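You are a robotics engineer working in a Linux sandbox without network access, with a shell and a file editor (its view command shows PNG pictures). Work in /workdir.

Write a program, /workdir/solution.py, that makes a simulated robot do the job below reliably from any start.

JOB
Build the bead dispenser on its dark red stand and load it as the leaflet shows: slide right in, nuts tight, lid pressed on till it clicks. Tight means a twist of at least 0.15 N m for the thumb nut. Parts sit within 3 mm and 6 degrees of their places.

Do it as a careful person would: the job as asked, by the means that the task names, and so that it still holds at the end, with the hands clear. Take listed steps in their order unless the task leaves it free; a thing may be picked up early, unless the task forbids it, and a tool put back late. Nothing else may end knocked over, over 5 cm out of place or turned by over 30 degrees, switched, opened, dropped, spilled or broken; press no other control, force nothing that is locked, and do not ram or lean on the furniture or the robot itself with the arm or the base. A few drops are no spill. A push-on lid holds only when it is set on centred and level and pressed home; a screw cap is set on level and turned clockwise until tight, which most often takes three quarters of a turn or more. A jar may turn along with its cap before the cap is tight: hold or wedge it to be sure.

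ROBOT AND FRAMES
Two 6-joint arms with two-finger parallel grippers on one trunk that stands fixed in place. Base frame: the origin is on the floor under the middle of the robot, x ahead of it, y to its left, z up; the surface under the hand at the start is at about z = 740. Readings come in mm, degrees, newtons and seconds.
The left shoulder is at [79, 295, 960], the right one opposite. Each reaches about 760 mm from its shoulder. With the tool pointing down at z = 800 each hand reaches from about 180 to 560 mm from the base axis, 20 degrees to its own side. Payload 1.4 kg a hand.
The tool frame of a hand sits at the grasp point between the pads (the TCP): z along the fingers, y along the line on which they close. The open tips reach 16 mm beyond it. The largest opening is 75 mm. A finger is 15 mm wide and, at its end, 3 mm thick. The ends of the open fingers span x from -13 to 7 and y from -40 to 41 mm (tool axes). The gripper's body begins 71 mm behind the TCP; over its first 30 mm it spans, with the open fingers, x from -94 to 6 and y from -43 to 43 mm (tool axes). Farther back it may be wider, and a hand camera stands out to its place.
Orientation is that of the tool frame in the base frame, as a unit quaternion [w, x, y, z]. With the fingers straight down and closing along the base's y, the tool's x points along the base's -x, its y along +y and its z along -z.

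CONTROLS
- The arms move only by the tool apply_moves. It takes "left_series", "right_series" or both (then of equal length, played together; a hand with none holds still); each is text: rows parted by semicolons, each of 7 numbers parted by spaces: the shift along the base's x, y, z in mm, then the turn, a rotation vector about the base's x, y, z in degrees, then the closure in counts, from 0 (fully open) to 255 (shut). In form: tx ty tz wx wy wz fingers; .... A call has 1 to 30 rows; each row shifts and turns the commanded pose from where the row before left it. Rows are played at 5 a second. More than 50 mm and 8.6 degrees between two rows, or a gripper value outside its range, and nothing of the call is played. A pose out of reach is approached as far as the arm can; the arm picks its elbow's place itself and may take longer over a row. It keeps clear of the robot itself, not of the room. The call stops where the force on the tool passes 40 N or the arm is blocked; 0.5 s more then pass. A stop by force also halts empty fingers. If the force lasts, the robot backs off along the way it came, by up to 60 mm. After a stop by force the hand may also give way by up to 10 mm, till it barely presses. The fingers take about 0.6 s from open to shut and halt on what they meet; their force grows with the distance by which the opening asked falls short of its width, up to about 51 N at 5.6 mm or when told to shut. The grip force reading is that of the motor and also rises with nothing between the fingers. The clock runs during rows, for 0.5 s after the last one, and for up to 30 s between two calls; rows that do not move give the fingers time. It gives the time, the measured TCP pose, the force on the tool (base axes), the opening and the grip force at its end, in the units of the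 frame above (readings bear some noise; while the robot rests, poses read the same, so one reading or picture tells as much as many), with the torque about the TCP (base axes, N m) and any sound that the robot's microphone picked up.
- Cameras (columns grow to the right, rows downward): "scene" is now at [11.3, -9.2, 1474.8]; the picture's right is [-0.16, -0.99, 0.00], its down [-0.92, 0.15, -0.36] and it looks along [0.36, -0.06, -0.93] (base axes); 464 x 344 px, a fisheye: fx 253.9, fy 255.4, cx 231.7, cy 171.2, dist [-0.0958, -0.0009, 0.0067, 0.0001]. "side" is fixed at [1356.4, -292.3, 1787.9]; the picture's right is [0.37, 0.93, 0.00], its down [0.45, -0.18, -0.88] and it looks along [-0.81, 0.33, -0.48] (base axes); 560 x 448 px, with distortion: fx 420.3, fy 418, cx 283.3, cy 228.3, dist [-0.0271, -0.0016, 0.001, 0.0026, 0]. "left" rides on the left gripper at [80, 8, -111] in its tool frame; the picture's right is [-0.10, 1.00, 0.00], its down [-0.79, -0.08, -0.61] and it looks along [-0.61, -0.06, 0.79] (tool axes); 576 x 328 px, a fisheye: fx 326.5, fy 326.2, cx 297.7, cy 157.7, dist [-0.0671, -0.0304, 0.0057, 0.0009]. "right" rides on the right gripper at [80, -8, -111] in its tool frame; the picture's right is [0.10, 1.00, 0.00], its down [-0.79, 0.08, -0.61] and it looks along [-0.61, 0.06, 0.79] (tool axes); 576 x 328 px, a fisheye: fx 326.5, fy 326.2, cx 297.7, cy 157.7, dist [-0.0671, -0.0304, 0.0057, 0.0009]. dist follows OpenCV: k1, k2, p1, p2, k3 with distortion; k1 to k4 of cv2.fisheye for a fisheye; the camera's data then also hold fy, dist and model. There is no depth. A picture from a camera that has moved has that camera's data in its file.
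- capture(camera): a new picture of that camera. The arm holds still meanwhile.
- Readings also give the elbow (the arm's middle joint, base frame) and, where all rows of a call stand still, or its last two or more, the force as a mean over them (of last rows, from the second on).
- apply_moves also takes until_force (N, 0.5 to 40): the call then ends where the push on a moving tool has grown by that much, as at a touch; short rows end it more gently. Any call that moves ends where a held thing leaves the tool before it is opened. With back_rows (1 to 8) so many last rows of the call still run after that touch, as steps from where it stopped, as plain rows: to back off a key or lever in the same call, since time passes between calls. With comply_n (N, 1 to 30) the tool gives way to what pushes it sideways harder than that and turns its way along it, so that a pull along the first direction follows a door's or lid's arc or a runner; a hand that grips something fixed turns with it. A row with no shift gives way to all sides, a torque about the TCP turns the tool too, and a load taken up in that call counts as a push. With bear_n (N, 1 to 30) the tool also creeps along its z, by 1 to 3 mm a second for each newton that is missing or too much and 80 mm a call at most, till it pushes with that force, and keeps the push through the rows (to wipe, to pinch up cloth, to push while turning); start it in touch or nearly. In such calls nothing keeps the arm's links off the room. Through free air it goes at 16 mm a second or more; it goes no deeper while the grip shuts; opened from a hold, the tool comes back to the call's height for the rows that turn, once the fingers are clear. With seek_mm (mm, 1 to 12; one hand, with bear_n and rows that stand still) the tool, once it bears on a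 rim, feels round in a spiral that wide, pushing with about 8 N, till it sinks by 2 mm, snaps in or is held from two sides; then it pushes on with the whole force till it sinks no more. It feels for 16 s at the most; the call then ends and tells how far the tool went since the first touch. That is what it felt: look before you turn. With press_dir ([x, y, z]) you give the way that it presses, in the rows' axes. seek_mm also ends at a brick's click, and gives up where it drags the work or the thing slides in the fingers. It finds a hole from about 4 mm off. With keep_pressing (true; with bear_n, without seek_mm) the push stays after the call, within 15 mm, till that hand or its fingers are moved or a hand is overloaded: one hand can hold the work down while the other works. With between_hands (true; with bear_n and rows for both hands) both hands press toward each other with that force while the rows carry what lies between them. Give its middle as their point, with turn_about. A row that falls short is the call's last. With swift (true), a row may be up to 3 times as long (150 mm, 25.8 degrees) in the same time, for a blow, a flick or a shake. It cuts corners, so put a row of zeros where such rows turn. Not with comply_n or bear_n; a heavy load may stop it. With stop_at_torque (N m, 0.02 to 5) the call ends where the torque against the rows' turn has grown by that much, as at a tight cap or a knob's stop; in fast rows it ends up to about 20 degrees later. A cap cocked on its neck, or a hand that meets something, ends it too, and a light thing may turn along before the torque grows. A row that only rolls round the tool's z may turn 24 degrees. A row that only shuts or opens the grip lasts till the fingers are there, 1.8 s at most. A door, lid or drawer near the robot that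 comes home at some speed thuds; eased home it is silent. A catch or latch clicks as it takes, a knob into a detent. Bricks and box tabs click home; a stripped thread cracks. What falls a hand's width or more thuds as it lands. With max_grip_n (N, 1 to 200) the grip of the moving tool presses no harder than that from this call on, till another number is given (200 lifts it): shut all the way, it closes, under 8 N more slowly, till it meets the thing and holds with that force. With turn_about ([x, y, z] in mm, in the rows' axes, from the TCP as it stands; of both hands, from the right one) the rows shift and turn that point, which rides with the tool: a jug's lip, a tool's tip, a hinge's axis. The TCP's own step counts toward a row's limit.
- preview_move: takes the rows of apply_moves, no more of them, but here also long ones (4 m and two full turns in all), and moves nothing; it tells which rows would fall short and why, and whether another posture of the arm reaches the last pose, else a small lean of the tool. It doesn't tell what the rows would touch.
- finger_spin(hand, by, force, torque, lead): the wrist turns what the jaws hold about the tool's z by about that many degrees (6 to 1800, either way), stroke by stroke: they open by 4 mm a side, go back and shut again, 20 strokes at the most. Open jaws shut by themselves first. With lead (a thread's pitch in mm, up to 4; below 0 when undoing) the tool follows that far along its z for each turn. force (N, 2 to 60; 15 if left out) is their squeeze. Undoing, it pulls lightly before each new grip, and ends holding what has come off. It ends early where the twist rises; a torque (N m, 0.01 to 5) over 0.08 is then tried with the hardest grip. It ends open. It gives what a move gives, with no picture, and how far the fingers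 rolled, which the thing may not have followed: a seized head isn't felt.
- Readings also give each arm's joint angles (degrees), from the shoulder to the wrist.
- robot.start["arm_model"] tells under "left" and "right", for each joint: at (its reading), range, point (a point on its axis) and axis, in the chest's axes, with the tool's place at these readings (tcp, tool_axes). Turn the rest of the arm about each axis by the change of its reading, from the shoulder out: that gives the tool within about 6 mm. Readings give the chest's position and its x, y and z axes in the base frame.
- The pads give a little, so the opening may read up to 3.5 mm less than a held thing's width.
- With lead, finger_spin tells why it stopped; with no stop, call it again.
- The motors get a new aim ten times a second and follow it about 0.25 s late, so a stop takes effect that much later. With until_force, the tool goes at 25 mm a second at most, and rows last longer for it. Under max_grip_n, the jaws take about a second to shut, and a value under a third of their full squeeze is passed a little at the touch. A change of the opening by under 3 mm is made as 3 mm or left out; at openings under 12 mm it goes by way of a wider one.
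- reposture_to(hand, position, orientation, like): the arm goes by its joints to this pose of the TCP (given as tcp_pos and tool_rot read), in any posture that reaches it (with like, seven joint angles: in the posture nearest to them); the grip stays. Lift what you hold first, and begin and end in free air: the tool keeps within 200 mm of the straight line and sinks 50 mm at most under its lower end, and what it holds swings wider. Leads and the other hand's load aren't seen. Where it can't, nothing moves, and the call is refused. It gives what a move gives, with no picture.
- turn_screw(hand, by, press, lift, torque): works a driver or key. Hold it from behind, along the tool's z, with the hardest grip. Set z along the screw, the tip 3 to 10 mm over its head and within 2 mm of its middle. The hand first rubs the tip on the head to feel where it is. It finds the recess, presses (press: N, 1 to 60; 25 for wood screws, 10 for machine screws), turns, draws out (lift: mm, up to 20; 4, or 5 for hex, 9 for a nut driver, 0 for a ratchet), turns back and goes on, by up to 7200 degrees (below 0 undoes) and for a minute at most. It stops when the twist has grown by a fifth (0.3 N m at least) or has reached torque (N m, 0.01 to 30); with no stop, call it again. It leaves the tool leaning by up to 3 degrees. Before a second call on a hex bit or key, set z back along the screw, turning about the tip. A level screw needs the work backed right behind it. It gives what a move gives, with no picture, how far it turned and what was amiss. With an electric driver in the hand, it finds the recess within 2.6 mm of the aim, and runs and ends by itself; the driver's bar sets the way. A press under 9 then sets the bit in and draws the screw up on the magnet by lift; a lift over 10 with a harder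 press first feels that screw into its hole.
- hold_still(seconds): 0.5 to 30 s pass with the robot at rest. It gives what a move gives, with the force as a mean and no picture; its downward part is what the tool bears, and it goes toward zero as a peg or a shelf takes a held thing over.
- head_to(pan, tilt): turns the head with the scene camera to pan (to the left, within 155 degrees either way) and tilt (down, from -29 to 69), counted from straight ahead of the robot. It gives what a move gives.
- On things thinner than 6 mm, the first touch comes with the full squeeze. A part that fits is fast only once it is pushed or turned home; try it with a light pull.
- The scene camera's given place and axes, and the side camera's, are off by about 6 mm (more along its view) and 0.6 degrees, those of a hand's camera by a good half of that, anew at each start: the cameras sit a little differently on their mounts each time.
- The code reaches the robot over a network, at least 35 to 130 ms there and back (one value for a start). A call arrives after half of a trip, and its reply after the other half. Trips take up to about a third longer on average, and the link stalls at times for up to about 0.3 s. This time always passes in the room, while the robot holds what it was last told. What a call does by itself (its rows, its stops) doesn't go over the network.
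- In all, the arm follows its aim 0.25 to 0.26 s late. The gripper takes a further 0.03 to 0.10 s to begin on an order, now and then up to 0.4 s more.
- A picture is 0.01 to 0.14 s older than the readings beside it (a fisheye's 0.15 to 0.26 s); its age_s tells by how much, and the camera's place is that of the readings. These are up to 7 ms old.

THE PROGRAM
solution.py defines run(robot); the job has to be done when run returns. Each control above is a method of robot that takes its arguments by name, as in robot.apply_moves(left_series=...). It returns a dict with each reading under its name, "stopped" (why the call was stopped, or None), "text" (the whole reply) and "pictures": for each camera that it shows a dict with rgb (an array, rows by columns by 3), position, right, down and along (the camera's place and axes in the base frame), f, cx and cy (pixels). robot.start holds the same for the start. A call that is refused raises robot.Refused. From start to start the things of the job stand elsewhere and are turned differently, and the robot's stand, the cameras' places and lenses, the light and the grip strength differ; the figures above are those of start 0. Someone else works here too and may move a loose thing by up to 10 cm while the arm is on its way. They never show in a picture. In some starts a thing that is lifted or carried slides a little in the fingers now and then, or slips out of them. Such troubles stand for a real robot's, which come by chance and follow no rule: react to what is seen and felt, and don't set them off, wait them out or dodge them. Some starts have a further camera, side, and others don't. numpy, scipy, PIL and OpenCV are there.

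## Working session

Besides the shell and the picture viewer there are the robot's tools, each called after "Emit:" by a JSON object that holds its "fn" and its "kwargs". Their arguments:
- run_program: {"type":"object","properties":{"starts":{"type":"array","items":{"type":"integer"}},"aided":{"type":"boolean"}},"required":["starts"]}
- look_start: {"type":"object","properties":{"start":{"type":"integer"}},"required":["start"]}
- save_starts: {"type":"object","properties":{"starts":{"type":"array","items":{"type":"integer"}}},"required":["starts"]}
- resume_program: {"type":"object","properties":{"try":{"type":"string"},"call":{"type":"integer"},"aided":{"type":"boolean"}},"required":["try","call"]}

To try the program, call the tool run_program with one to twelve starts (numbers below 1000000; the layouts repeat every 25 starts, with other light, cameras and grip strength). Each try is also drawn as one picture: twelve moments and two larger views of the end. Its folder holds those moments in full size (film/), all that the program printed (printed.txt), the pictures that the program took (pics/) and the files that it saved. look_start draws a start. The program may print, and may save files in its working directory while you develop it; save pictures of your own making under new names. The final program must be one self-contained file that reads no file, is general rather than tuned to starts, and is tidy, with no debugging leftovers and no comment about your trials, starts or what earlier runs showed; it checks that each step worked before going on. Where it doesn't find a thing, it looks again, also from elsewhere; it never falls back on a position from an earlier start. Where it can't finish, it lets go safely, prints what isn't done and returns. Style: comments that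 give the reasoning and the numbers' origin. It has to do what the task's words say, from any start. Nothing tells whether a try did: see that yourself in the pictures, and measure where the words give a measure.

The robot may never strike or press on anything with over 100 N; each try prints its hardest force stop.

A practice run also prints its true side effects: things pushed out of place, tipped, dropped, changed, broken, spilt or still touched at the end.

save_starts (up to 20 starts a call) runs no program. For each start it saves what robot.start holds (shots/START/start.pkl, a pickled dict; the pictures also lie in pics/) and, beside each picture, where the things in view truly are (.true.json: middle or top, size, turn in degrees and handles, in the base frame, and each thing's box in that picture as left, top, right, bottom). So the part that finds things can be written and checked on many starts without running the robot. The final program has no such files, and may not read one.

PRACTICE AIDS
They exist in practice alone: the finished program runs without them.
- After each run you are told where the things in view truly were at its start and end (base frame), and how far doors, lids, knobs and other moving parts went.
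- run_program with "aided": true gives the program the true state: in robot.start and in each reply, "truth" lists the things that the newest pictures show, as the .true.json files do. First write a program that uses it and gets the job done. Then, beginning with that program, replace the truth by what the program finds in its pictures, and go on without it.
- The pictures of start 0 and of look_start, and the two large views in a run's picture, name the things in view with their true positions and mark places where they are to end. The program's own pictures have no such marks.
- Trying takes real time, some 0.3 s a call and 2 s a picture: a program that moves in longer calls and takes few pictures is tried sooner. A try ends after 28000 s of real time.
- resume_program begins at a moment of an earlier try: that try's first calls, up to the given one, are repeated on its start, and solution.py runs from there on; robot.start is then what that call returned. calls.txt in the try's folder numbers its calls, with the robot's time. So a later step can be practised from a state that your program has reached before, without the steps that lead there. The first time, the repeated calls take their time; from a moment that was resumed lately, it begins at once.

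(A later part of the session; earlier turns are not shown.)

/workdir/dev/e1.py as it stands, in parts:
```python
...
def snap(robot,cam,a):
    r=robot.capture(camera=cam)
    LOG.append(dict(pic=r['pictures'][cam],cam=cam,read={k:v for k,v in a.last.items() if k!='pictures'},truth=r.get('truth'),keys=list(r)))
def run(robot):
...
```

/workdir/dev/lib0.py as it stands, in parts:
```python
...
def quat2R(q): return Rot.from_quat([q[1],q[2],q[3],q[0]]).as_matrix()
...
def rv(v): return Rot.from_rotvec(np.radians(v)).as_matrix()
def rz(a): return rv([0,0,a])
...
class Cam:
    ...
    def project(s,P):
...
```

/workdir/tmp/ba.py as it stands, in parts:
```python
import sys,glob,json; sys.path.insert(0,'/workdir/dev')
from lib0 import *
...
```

```bash
cd /workdir; cat > tmp/t.py <<'E'
import sys,glob,json; sys.path.insert(0,'/workdir/dev')
from lib0 import *
LOG=pickle.load(open('/workdir/runs/005_start1/log.pkl','rb'))
for i,e in enumerate(LOG):
    if e['read']['stopped']: print(i,e['read']['stopped'],e['read']['text'][:400])
def tile(i,s=1.0):
    im=cv2.resize(cv2.rotate(LOG[i]['pic']['rgb'][...,::-1],cv2.ROTATE_180),None,fx=s,fy=s,interpolation=cv2.INTER_CUBIC).copy();cv2.putText(im,str(i),(5,20),0,.7,(0,255,0),2);return im
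print(len(LOG))
cv2.imwrite('/workdir/tmp/m.png',np.vstack([np.hstack([tile(i) for i in range(k,k+3)]) for k in range(0,15,3)]))
cv2.imwrite('/workdir/tmp/m2.png',np.vstack([np.hstack([tile(min(i,len(LOG)-1)) for i in range(k,k+3)]) for k in range(25,40,3)]))
E
python3 tmp/t.py; grep -v -E "apply_moves$|capture$" runs/005_start1/calls.txt
```

```text
13 stopped in row 5 (left hand): the force on the tool passed its limit at 40 N (the readings are from after the stop); the commanded pose is now the measured one clock: 98.7
left_tcp_pos: [626.0, 122.8, 806.7]
left_tool_rot: [0.363, -0.083, 0.928, 0.017]
left_force: [4.2, -3.2, 0.7]
left_ft_torque: [0.2, -0.04, 0.14]
left_opening: 75.0
left_grip_force: 0.1
left_joint angles: [21.0, 56.0, 0.0, 68.9, 16.1, 109.1, 24.5]
left_elbow: [283.2, 214.1, 1107.0]
right_tcp_pos: [302.4, -387.5, 997.5]
right_tool_rot: [-0.003, 0.002, 1.0, -0.004]
right_force: [0.4, -0.1
42
```

View /workdir/tmp/m.png

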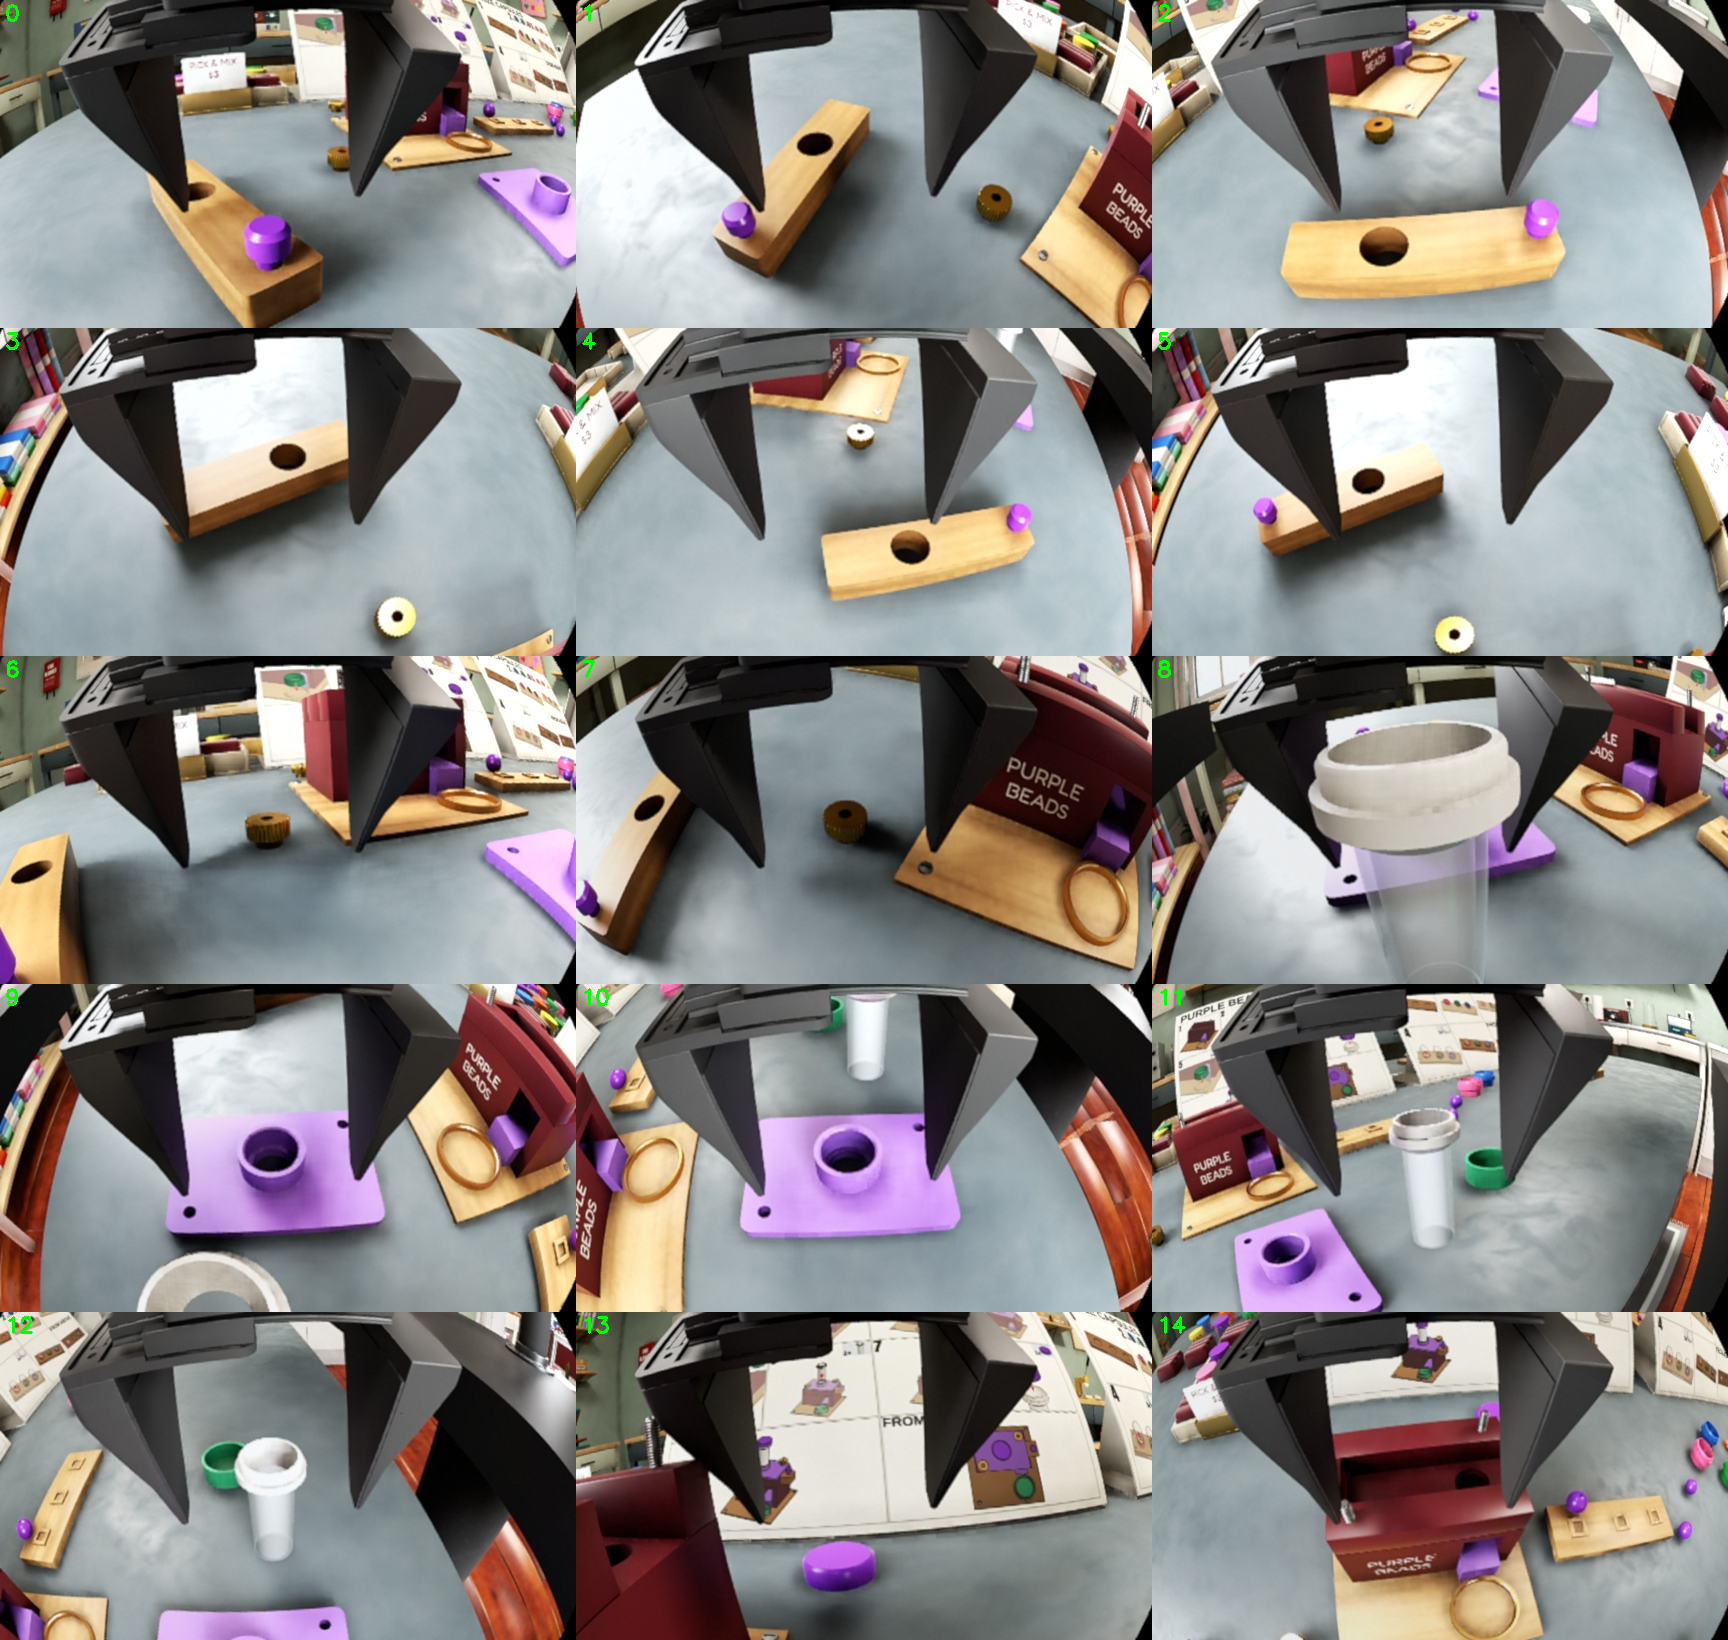

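View /workdir/tmp/m2.png

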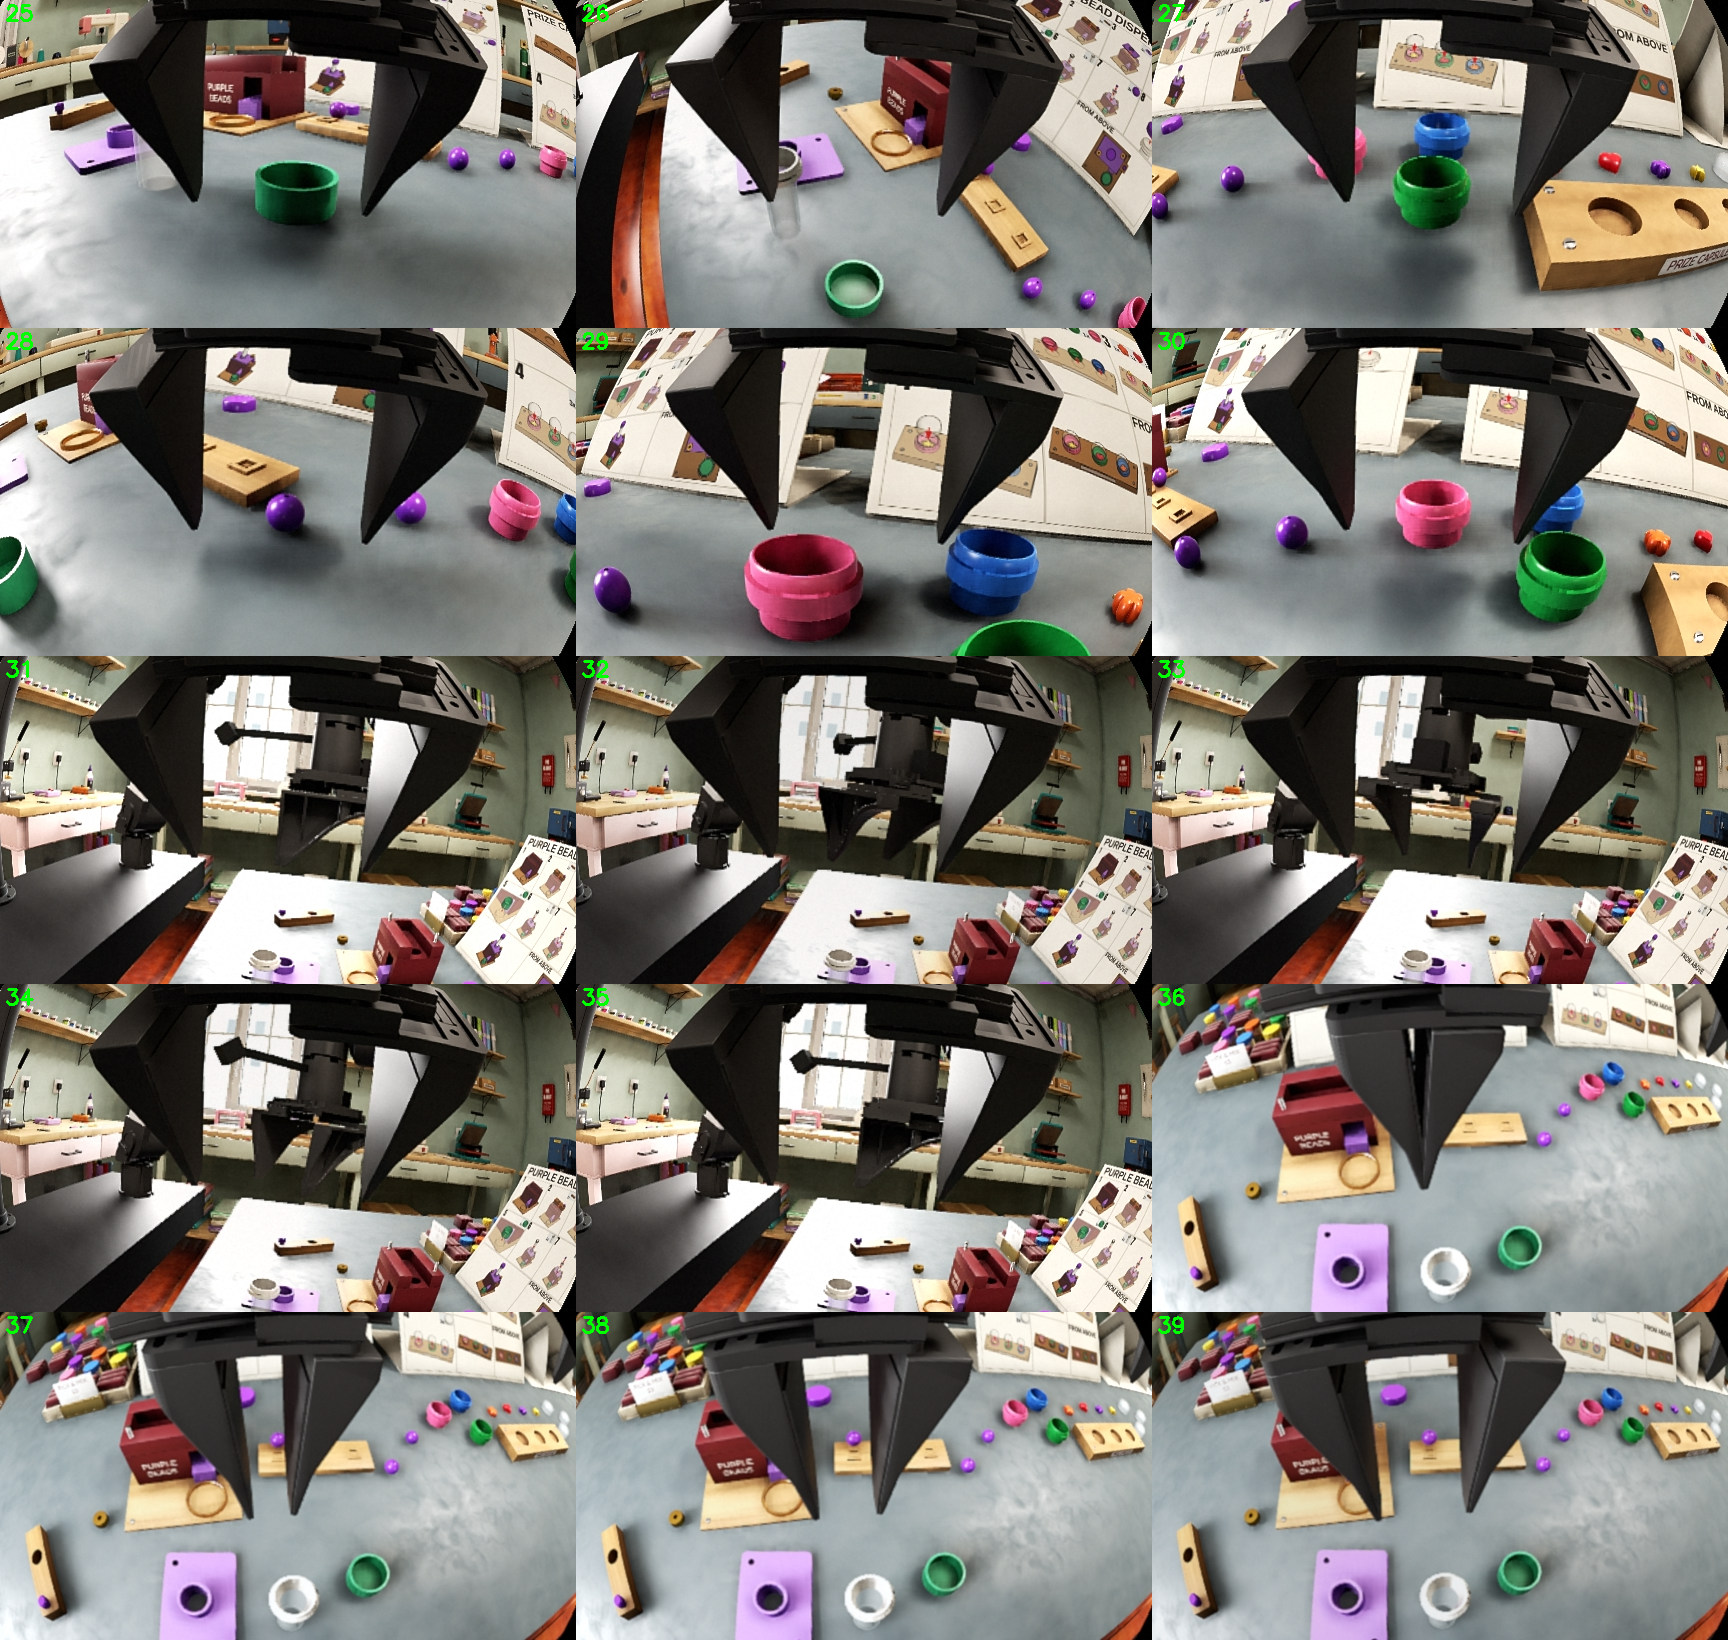

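```bash
cd /workdir; cat > tmp/t.py <<'E'
import sys,glob,json; sys.path.insert(0,'/workdir/dev')
from lib0 import *
LOG=pickle.load(open('/workdir/runs/005_start1/log.pkl','rb'))
out=[]
for i,ax,off in ((31,0,-38),(33,1,0),(35,0,0)):
    e=LOG[i];c=Cam(e['pic']);p=np.array(e['read']['left_tcp_pos']);R=quat2R(e['read']['left_tool_rot'])
    a,z=np.meshgrid(np.arange(-130,130,.5),np.arange(-240,50,.5))
    P=np.zeros(a.shape+(3,));P[...,ax]=a;P[...,2]=z;P[...,1-ax]=off
    uv=c.project(p+P@R.T).astype(np.float32)
    im=cv2.remap(c.rgb,uv[...,0],uv[...,1],cv2.INTER_CUBIC)[...,::-1];im=(255*(im/255.)**.55).astype(np.uint8).copy()
    for v in range(-120,130,20): cv2.line(im,((v+130)*2,0),((v+130)*2,10),(0,255,0));cv2.putText(im,str(v),((v+130)*2-10,22),0,.35,(0,255,0))
    for v in range(-220,50,20): cv2.line(im,(0,(v+240)*2),(520,(v+240)*2),(0,160,0));cv2.putText(im,str(v),(0,(v+240)*2),0,.35,(0,255,0))
    cv2.line(im,(260,0),(260,580),(0,160,0))
    out.append(im)
cv2.imwrite('/workdir/tmp/m.png',np.hstack(out))
E
python3 tmp/t.py
```

```text
(no output)
```

View /workdir/tmp/m.png

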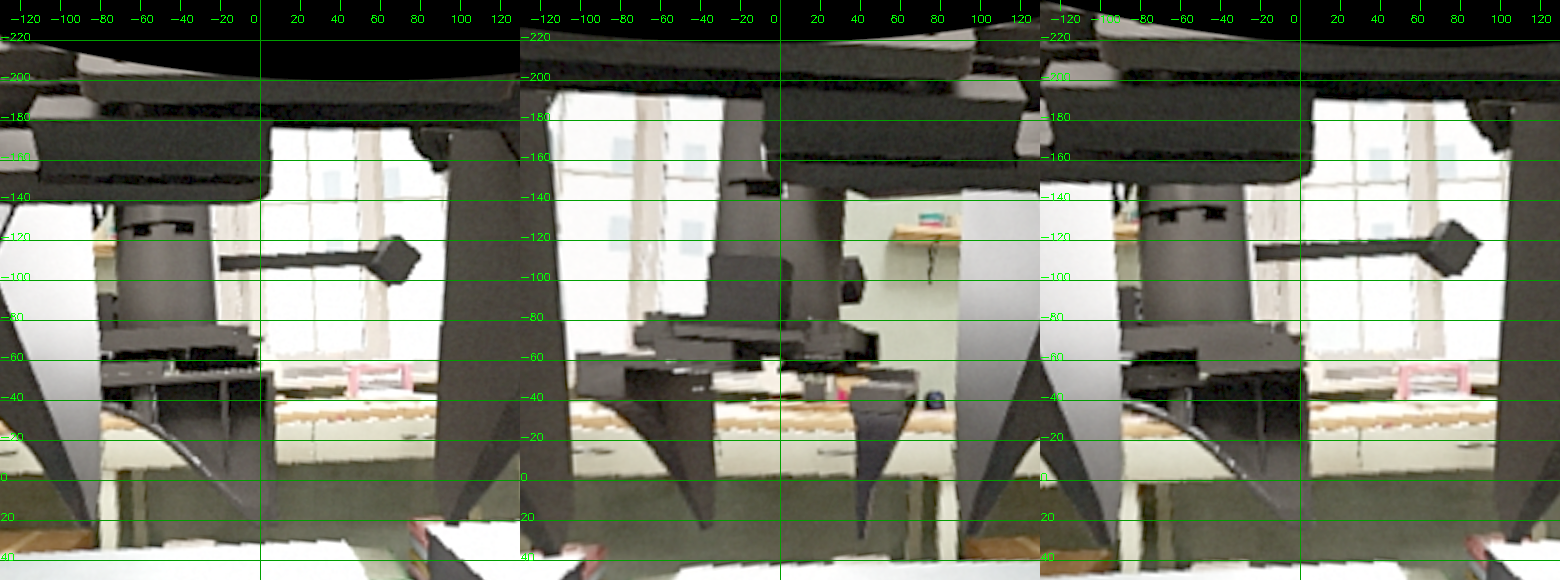

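```bash
cd /workdir; cat > tmp/t.py <<'E'
import sys,glob,json; sys.path.insert(0,'/workdir/dev')
from lib0 import *
for s in range(0,20,3):
    d=pickle.load(open(f'/workdir/shots/{s}/start.pkl','rb'))
    for h in('left','right'):
        c=Cam(d['pictures'][h]);R=quat2R(d[h+'_tool_rot']);p=np.array(d[h+'_tcp_pos'])
        print(s,h,R.T@(c.pos-p),(R.T@c.R)[:,2],c.fx,c.cx,c.cy,c.k)
LOG=pickle.load(open('/workdir/runs/005_start1/log.pkl','rb'))
def crop(i,x0,y0,x1,y1,s=4):
    im=cv2.rotate(LOG[i]['pic']['rgb'][...,::-1],cv2.ROTATE_180)[y0:y1,x0:x1]
    return cv2.resize(im,None,fx=s,fy=s,interpolation=cv2.INTER_CUBIC)
def tile(i,s=1.0):
    im=cv2.resize(cv2.rotate(LOG[i]['pic']['rgb'][...,::-1],cv2.ROTATE_180),None,fx=s,fy=s,interpolation=cv2.INTER_CUBIC).copy();cv2.putText(im,str(i),(5,20),0,.7,(0,255,0),2);return im
cv2.imwrite('/workdir/tmp/m.png',np.vstack([np.hstack([tile(i) for i in range(k,k+3)]) for k in range(15,24,3)]))
E
python3 tmp/t.py
```

```text
0 left [  80.85    8.26 -111.83] [-0.61 -0.06  0.79] 326.5 297.7 157.7 [-0.07 -0.03  0.01  0.  ]
0 right [  80.51   -8.57 -111.35] [-0.61  0.06  0.79] 326.5 297.7 157.7 [-0.07 -0.03  0.01  0.  ]
3 left [  79.68    7.22 -111.58] [-0.61 -0.06  0.79] 326.5 297.7 157.7 [-0.07 -0.03  0.01  0.  ]
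3 right [  80.64   -7.1  -111.3 ] [-0.61  0.06  0.79] 326.5 297.7 157.7 [-0.07 -0.03  0.01  0.  ]
6 left [  80.64    7.74 -111.34] [-0.61 -0.06  0.79] 326.5 297.7 157.7 [-0.07 -0.03  0.01  0.  ]
6 right [  80.06   -7.59 -110.92] [-0.61  0.06  0.79] 326.5 297.7 157.7 [-0.07 -0.03  0.01  0.  ]
9 left [  81.32    7.88 -111.62] [-0.61 -0.06  0.79] 326.5 297.7 157.7 [-0.07 -0.03  0.01  0.  ]
9 right [  79.87   -8.74 -111.38] [-0.61  0.06  0.79] 326.5 297.7 157.7 [-0.07 -0.03  0.01  0.  ]
12 left [  81.3     8.03 -111.91] [-0.61 -0.06  0.79] 326.5 297.7 157.7 [-0.07 -0.03  0.01  0.  ]
12 right [  79.5    -8.17 -111.22] [-0.61  0.06  0.79] 326.5 297.7 157.7 [-0.07 -0.03  0.01  0.  ]
15 left [  81.04    7.11 -111.59] [-0.61 -0.06  0.79] 326.5 297.7 157.7 [-0.07 -0.03  0.01  0.  ]
15 right [  80.01   -7.54 -111.19] [-0.61  0.06  0.79] 326.5 297.7 157.7 [-0.07 -0.03  0.01  0.  ]
18 left [  81.26    7.16 -111.56] [-0.61 -0.06  0.79] 326.5 297.7 157.7 [-0.07 -0.03  0.01  0.  ]
18 right [  79.49   -7.9  -111.24] [-0.61  0.06  0.79] 326.5 297.7 157.7 [-0.07 -0.03  0.01  0.  ]
```

View /workdir/tmp/m.png

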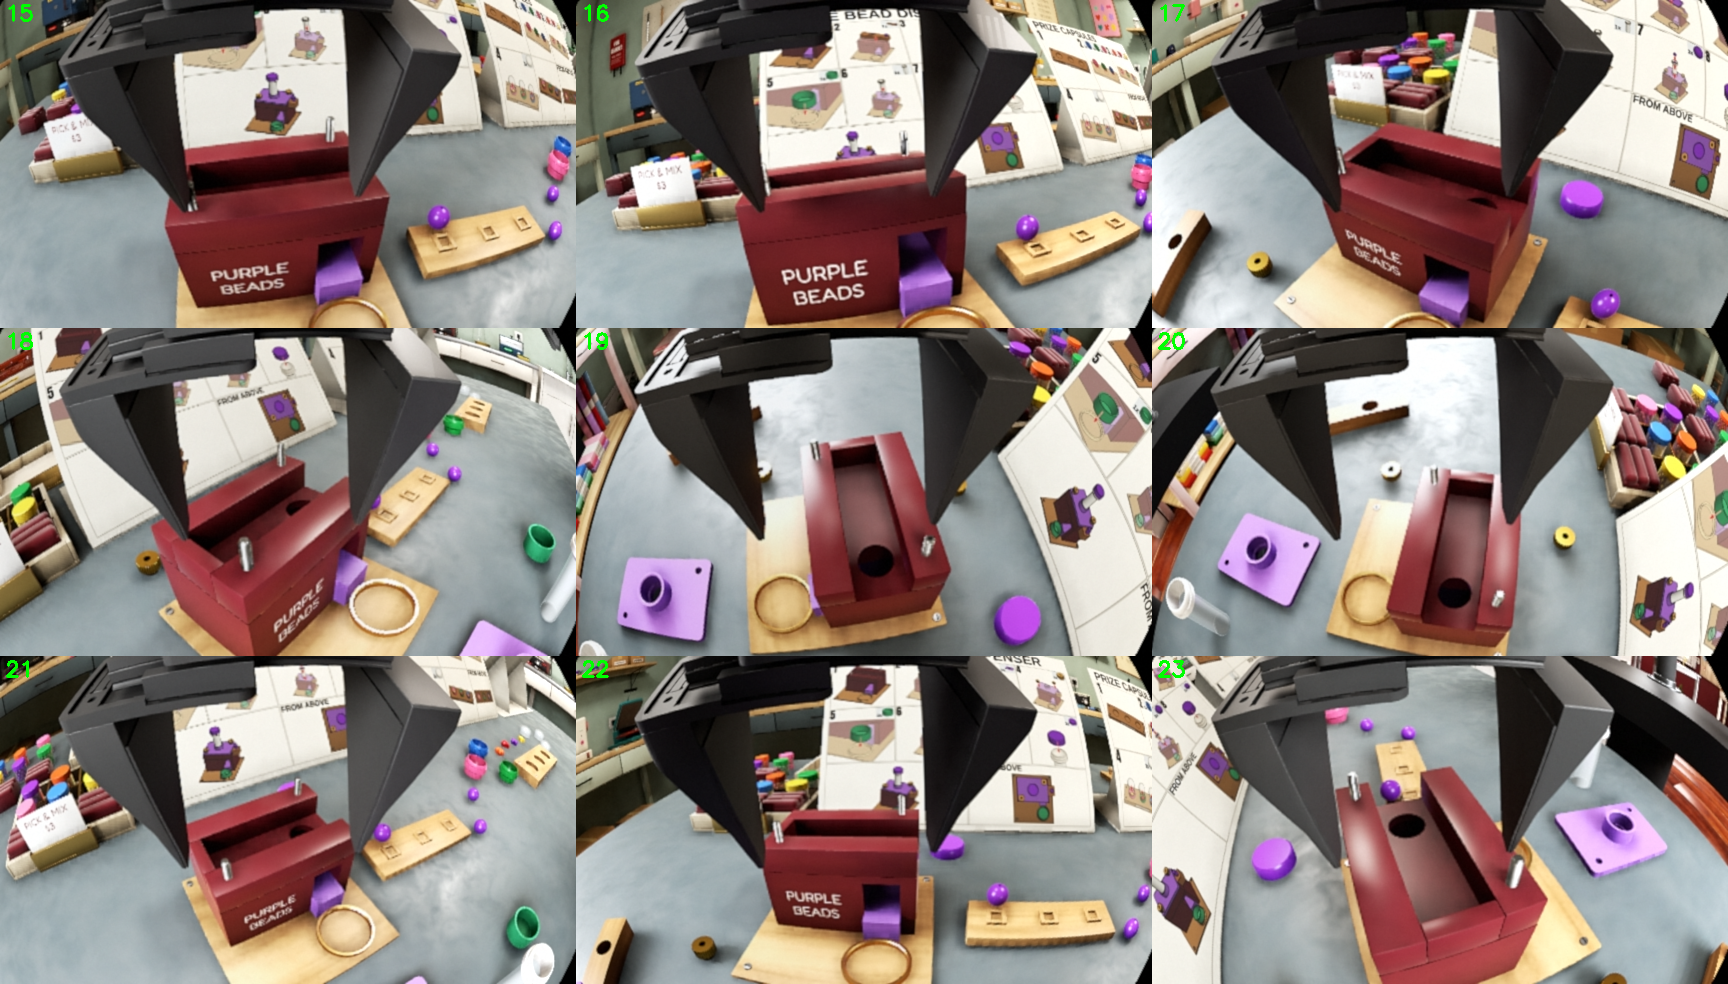

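```bash
cd /workdir; cat > dev/vis0.py <<'E'
from lib0 import *
import copy
def pose(p=(0,0,0),R=np.eye(3)):
    T=np.eye(4);T[:3,:3]=R;T[:3,3]=p;return T
def inv(T): return pose(-T[:3,:3].T@T[:3,3],T[:3,:3].T)
def tf(T,P): return np.asarray(P,float)@T[:3,:3].T+T[:3,3]
def campose(c): return pose(c.pos,c.R)
def local(c):
    d=copy.copy(c);d.pos=np.zeros(3);d.R=np.eye(3);return d
from scipy.spatial import ConvexHull
def hull(P): return np.unique(ConvexHull(np.array(P,float)).equations.round(6),axis=0)
def box(x0,x1,y0,y1,z0,z1): return np.array([[-1,0,0,x0],[1,0,0,-x1],[0,-1,0,y0],[0,1,0,-y1],[0,0,-1,z0],[0,0,1,-z1]],float)
def cyl(r,z0,z1,x=0,y=0):
    a=np.arange(16)*np.pi/8;c,s=np.cos(a),np.sin(a)
    return np.vstack([np.c_[c,s,0*a,-r*.99-c*x-s*y],[[0,0,-1,z0],[0,0,1,-z1]]])
def hidden(eye,P,solids,grow=-0.6):
    out=np.zeros(len(P),bool);D=P-eye
    for S in solids:
        a=S[:,:3]@eye+S[:,3]-grow;b=D@S[:,:3].T
        with np.errstate(divide='ignore',invalid='ignore'): t=-a/b
        t0=np.where(b<0,t,0).max(1);t1=np.where(b>0,t,1).min(1)
        out|=(np.maximum(t0,0)<np.minimum(t1,1))&~((b==0)&(a>0)).any(1)
    return out
def hand_solids(w):
    S=[box(-94,7,-66,66,-100,-56)]
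    for s in(1,-1):
        S.append(hull([(x,s*(w/2+t),z) for x,t,z in((7,0,16),(7,3,16),(0,0,16),(0,3,16),(7,0,-60),(7,31,-60),(7,31,-44),(-60,0,-42),(-60,30,-44),(-60,0,-60),(-60,30,-60))]))
    return S
def line(a,b,n=None,step=4,trim=2):
    a,b=np.array(a,float),np.array(b,float);L=np.linalg.norm(b-a);t=(b-a)/L
    f=np.linspace(trim,L-trim,n) if n else np.linspace(trim,L-trim,max(2,int(L/step)))
    return np.c_[a+f[:,None]*t,np.tile(t,(len(f),1))]
def circle(r,z,x=0,y=0,n=36):
    a=np.arange(n)*2*np.pi/n;c,s=np.cos(a),np.sin(a)
    return np.c_[x+r*c,y+r*s,z+0*a,-s,c,0*a]
def sides(eye,r,z0,z1,x=0,y=0,n=5):
    d=eye[:2]-[x,y];D=np.hypot(*d);a=np.arctan2(d[1],d[0]);b=np.arccos(min(1,r/D))
    return np.vstack([line((x+r*np.cos(a+s*b),y+r*np.sin(a+s*b),z0),(x+r*np.cos(a+s*b),y+r*np.sin(a+s*b),z1),n,trim=.1*(z1-z0)) for s in(1,-1)])
def loop(pts,n,**k): return np.vstack([line(pts[i],pts[(i+1)%len(pts)],n,**k) for i in range(len(pts))])
def rect(x0,x1,y0,y1,z,n,**k): return loop([(x0,y0,z),(x1,y0,z),(x1,y1,z),(x0,y1,z)],n,**k)
def feat(rgb):
    g=np.sqrt(rgb.astype(np.float32)/255+.01);s=g.sum(2)
    f=np.dstack([np.log(s)*1.0,(g[...,0]-g[...,1])/s*6,(g[...,2]-g[...,1])/s*6])
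    return cv2.GaussianBlur(f,(0,0),.7)
def profiles(F,uv,nrm,L,step=.5):
    d=np.arange(-L-1,L+1.01,step);tg=nrm[:,::-1]*[1,-1];acc=0
    for o in(-1.2,0,1.2):
        q=(uv+o*tg)[:,None]+d[None,:,None]*nrm[:,None];q=q.astype(np.float32)
        acc=acc+cv2.remap(F,q[...,0],q[...,1],cv2.INTER_LINEAR,borderMode=cv2.BORDER_REPLICATE)/3
    g=np.linalg.norm(acc[:,4:]-acc[:,:-4],axis=2)
    return d[2:-2],g
def proj(lc,T,E):
    uv=lc.project(tf(T,E[:,:3]));t=lc.project(tf(T,E[:,:3]+.5*E[:,3:6]))-uv
    t/=np.linalg.norm(t,axis=1,keepdims=True)+1e-9
    return uv,t[:,::-1]*[1,-1]
def visible(lc,T,E,solids,hand=None):
    eye=inv(T)[:3,3];ok=~hidden(eye,E[:,:3],solids);uv=lc.project(tf(T,E[:,:3]));h,w=lc.rgb.shape[:2]
    ok&=(uv[:,0]>4)&(uv[:,0]<w-5)&(uv[:,1]>3)&(uv[:,1]<h-4)&(tf(T,E[:,:3])[:,2]>20)
    if hand is not None:
        M,w=hand;ok&=~hidden(M[:3,3],tf(M@T,E[:,:3]),hand_solids(w),2.5)
    return ok
def match(F,uv,nrm,sig,floor=.04):
    d,g=profiles(F,uv,nrm,int(np.ceil(3*sig+1)))
    pk=np.zeros_like(g);pk[:,1:-1]=np.where((g[:,1:-1]>=g[:,:-2])&(g[:,1:-1]>g[:,2:]),g[:,1:-1],0)
    sc=np.minimum(pk,.5)*np.exp(-.5*(d/sig)**2);j=np.clip(sc.argmax(1),1,len(d)-2);i=np.arange(len(j))
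    a,b,c=g[i,j-1],g[i,j],g[i,j+1];off=d[j]+.25*(a-c)/np.minimum(a-2*b+c,-1e-6)
    w=np.clip((b-floor)/.15,0,1)*(sc[i,j]>0)
    return np.where(w>0,off,0),w
def twist(x,c):
    R=rv(x[3:]);return pose(x[:3]+c-R@c,R)
def fit(lc,F,T,model,hand,sigs=(8,6,4,3,2,1.5,1.2,1,1),prior=(10,10,10,4,4,4)):
    T0=T;x=np.zeros(6);c=np.array([0,-20,135.]);W=np.diag(1/np.array(prior,float)**2)
    for sig in sigs:
        E,S=model(inv(T)[:3,3]);E=E[visible(lc,T,E,S,hand)]
        uv,n=proj(lc,T,E);off,w=match(F,uv,n,sig)
        J=np.stack([((lc.project(tf(twist(x+e*.01,c)@T0,E[:,:3]))-uv)*n).sum(1)/.01 for e in np.eye(6)],1)
        dx=np.zeros(6)
        for _ in range(4):
            ww=w/(1+((off-J@dx)/(.5*sig))**2)/max(1,sig)**2
            H=J.T@(J*ww[:,None])+W;dx=np.linalg.solve(H,J.T@(ww*off)-W@x)
        x+=dx;T=twist(x,c)@T0
    r=off-J@dx
    return T,dict(n=len(E),good=float((w*(np.abs(r)<1)).sum()/len(E)),H=H)
def draw(lc,T,model,hand,s=3,im=None,col=(0,255,0)):
    if im is None: im=cv2.resize(lc.rgb[...,::-1],None,fx=s,fy=s,interpolation=cv2.INTER_CUBIC).copy()
    E,S=model(inv(T)[:3,3]);E=E[visible(lc,T,E,S,hand)]
    for u in lc.project(tf(T,E[:,:3])): cv2.circle(im,tuple(np.round((u+.5)*s-.5).astype(int)),1,col,-1)
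    return im
def mount(e):
    r=e['read'];h=e['cam'];c=Cam(e['pic']);Tt=pose(r[h+'_tcp_pos'],quat2R(r[h+'_tool_rot']))
    return inv(Tt)@campose(c),r[h+'_opening']
E
cat > tmp/cal_stand.py <<'E'
import sys,glob,json; sys.path.insert(0,'/workdir/dev')
from vis0 import *
from scipy.optimize import least_squares
D=dict(x0=-60,x1=60,y0=-39,y1=39,H=83,cx=-48,cy0=-18,cy1=18,zf=60,px0=-75,px1=75,py0=-106,py1=53,pz=4,rx=33,ry=-75,ri=23.5,ro=26,rz=10,sx=46,sy=28,sx2=-46,sy2=-28,sr=3,sz=100,hx=35,hy=0,hr=12)
def stand(d):
    g=type('d',(),d)
    def m(eye):
        E=[loop([(g.x0,g.y0,g.H),(g.x1,g.y0,g.H),(g.x1,g.cy0,g.H),(g.cx,g.cy0,g.H),(g.cx,g.cy1,g.H),(g.x1,g.cy1,g.H),(g.x1,g.y1,g.H),(g.x0,g.y1,g.H)],14,trim=3),
           rect(g.x0,g.x1,g.y0,g.y1,g.pz,14,trim=4),rect(g.px0,g.px1,g.py0,g.py1,g.pz,25,trim=4),circle(g.ri,g.rz,g.rx,g.ry),circle(g.ro,g.rz,g.rx,g.ry),circle(g.hr,g.zf,g.hx,g.hy,24),
           sides(eye,g.sr,g.H+1,g.sz-2,g.sx,g.sy),sides(eye,g.sr,g.H+1,g.sz-2,g.sx2,g.sy2),line((g.x1,g.cy0,g.zf),(g.x1,g.cy1,g.zf),8)]
        for x in(g.x0,g.x1):
            for y in(g.y0,g.y1): E.append(line((x,y,g.pz),(x,y,g.H),14,trim=4))
        S=[box(g.x0,g.x1,g.y0,g.y1,0,g.zf),box(g.x0,g.x1,g.y0,g.cy0,0,g.H),box(g.x0,g.x1,g.cy1,g.y1,0,g.H),box(g.x0,g.cx,g.y0,g.y1,0,g.H),box(20,48,-52,-30,0,28)]
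        return np.vstack(E),S
    return m
if __name__=='__main__':
    LOG=pickle.load(open('/workdir/runs/005_start1/log.pkl','rb'))
    V=[(Cam(LOG[i]['pic']),mount(LOG[i])) for i in range(14,25)]
    for i in ['036','041','045','050','055']:
        p=json.load(open(f'/workdir/runs/004_start1/pics/{i}_left.json'));p['rgb']=cv2.imread(f'/workdir/runs/004_start1/pics/{i}_left.png')[...,::-1];V.append((Cam(p),V[0][1]))
    TS=pose([554,229,740],rz(-90));Ts=[];Fs=[feat(c.rgb) for c,_ in V]
    for (c,h),F in zip(V,Fs):
        C=campose(c)@inv(h[0])@pose([1,0,3],rz(3.5))@h[0]
        T,i=fit(local(c),F,inv(C)@TS,stand(D),h);Ts.append(T);print(i['n'],i['good'])
    keys=[k for k in D if k not in('x0','y0','pz')]
    for it,sig in enumerate((3,3,2,2,1.5,1.2,1)):
        obs=[]
        for (c,h),F,T in zip(V,Fs,Ts):
            lc=local(c);eye=inv(T)[:3,3];E,S=stand(D)(eye);ok=visible(lc,T,E,S,h);uv,n=proj(lc,T,E[ok]);off,w=match(F,uv,n,sig);obs.append((lc,eye,ok,uv+off[:,None]*n,n,w))
        def unpack(x):
            d=dict(D);d.update(zip(keys,x[:len(keys)]));d['x0']=-d['x1'];d['y0']=-d['y1']
            return d,[twist(v,np.array([0,0,150.]))@T for v,T in zip(x[len(keys):].reshape(-1,6),Ts)]
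        def res(x):
            d,TT=unpack(x);m=stand(d);r=[[(d['px1']-d['px0']-150)*30]]
            for (lc,eye,ok,q,n,w),T in zip(obs,TT): r.append(((lc.project(tf(T,m(eye)[0][ok,:3]))-q)*n).sum(1)*np.sqrt(w))
            return np.concatenate(r)
        s=least_squares(res,np.r_[[D[k] for k in keys],np.zeros(6*len(V))],loss='cauchy',f_scale=.4*sig,max_nfev=4);D,Ts=unpack(s.x)
        print(sig,np.median(np.abs(s.fun[s.fun!=0])))
    print({k:round(float(v),1) for k,v in D.items()})
    pickle.dump((D,Ts,V),open('/workdir/tmp/stand.pkl','wb'))
    ims=[cv2.rotate(draw(local(V[k][0]),Ts[k],stand(D),V[k][1],2),cv2.ROTATE_180)[100:,200:1000] for k in (1,4,5,9,13,15)]
    cv2.imwrite('/workdir/tmp/m.png',np.vstack([np.hstack(ims[k:k+2]) for k in(0,2,4)]))
E
time python3 tmp/cal_stand.py
```

```text
193 0.6171690225601196
147 0.580606997013092
130 0.6192083358764648
199 0.5272724628448486
258 0.5906867980957031
311 0.5415415167808533
318 0.54722660779953
285 0.6474881768226624
274 0.6249417066574097
219 0.5817013382911682
242 0.5161272287368774
220 0.6957941055297852
221 0.5633979439735413
167 0.7116367816925049
298 0.7139720320701599
286 0.5582150220870972
3 0.6936806550092703
3 0.6936806550092703
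2 0.6370606312063922
2 0.6061719632629796
1.5 0.5945743825398127
1.2 0.5848738161322764
1 0.5831922538888281
{'x0': -59.0, 'x1': 59.0, 'y0': -39.7, 'y1': 39.7, 'H': 80.6, 'cx': -49.2, 'cy0': -15.9, 'cy1': 15.5, 'zf': 62.7, 'px0': -74.3, 'px1': 75.7, 'py0': -109.0, 'py1': 48.9, 'pz': 4.0, 'rx': 33.8, 'ry': -75.4, 'ri': 23.3, 'ro': 25.9, 'rz': 8.8, 'sx': 43.6, 'sy': 26.3, 'sx2': -44.5, 'sy2': -28.1, 'sr': 3.3, 'sz': 100.0, 'hx': 33.1, 'hy': 0.2, 'hr': 10.0}
real	0m11.154s
user	0m11.985s
sys	0m0.192s
```

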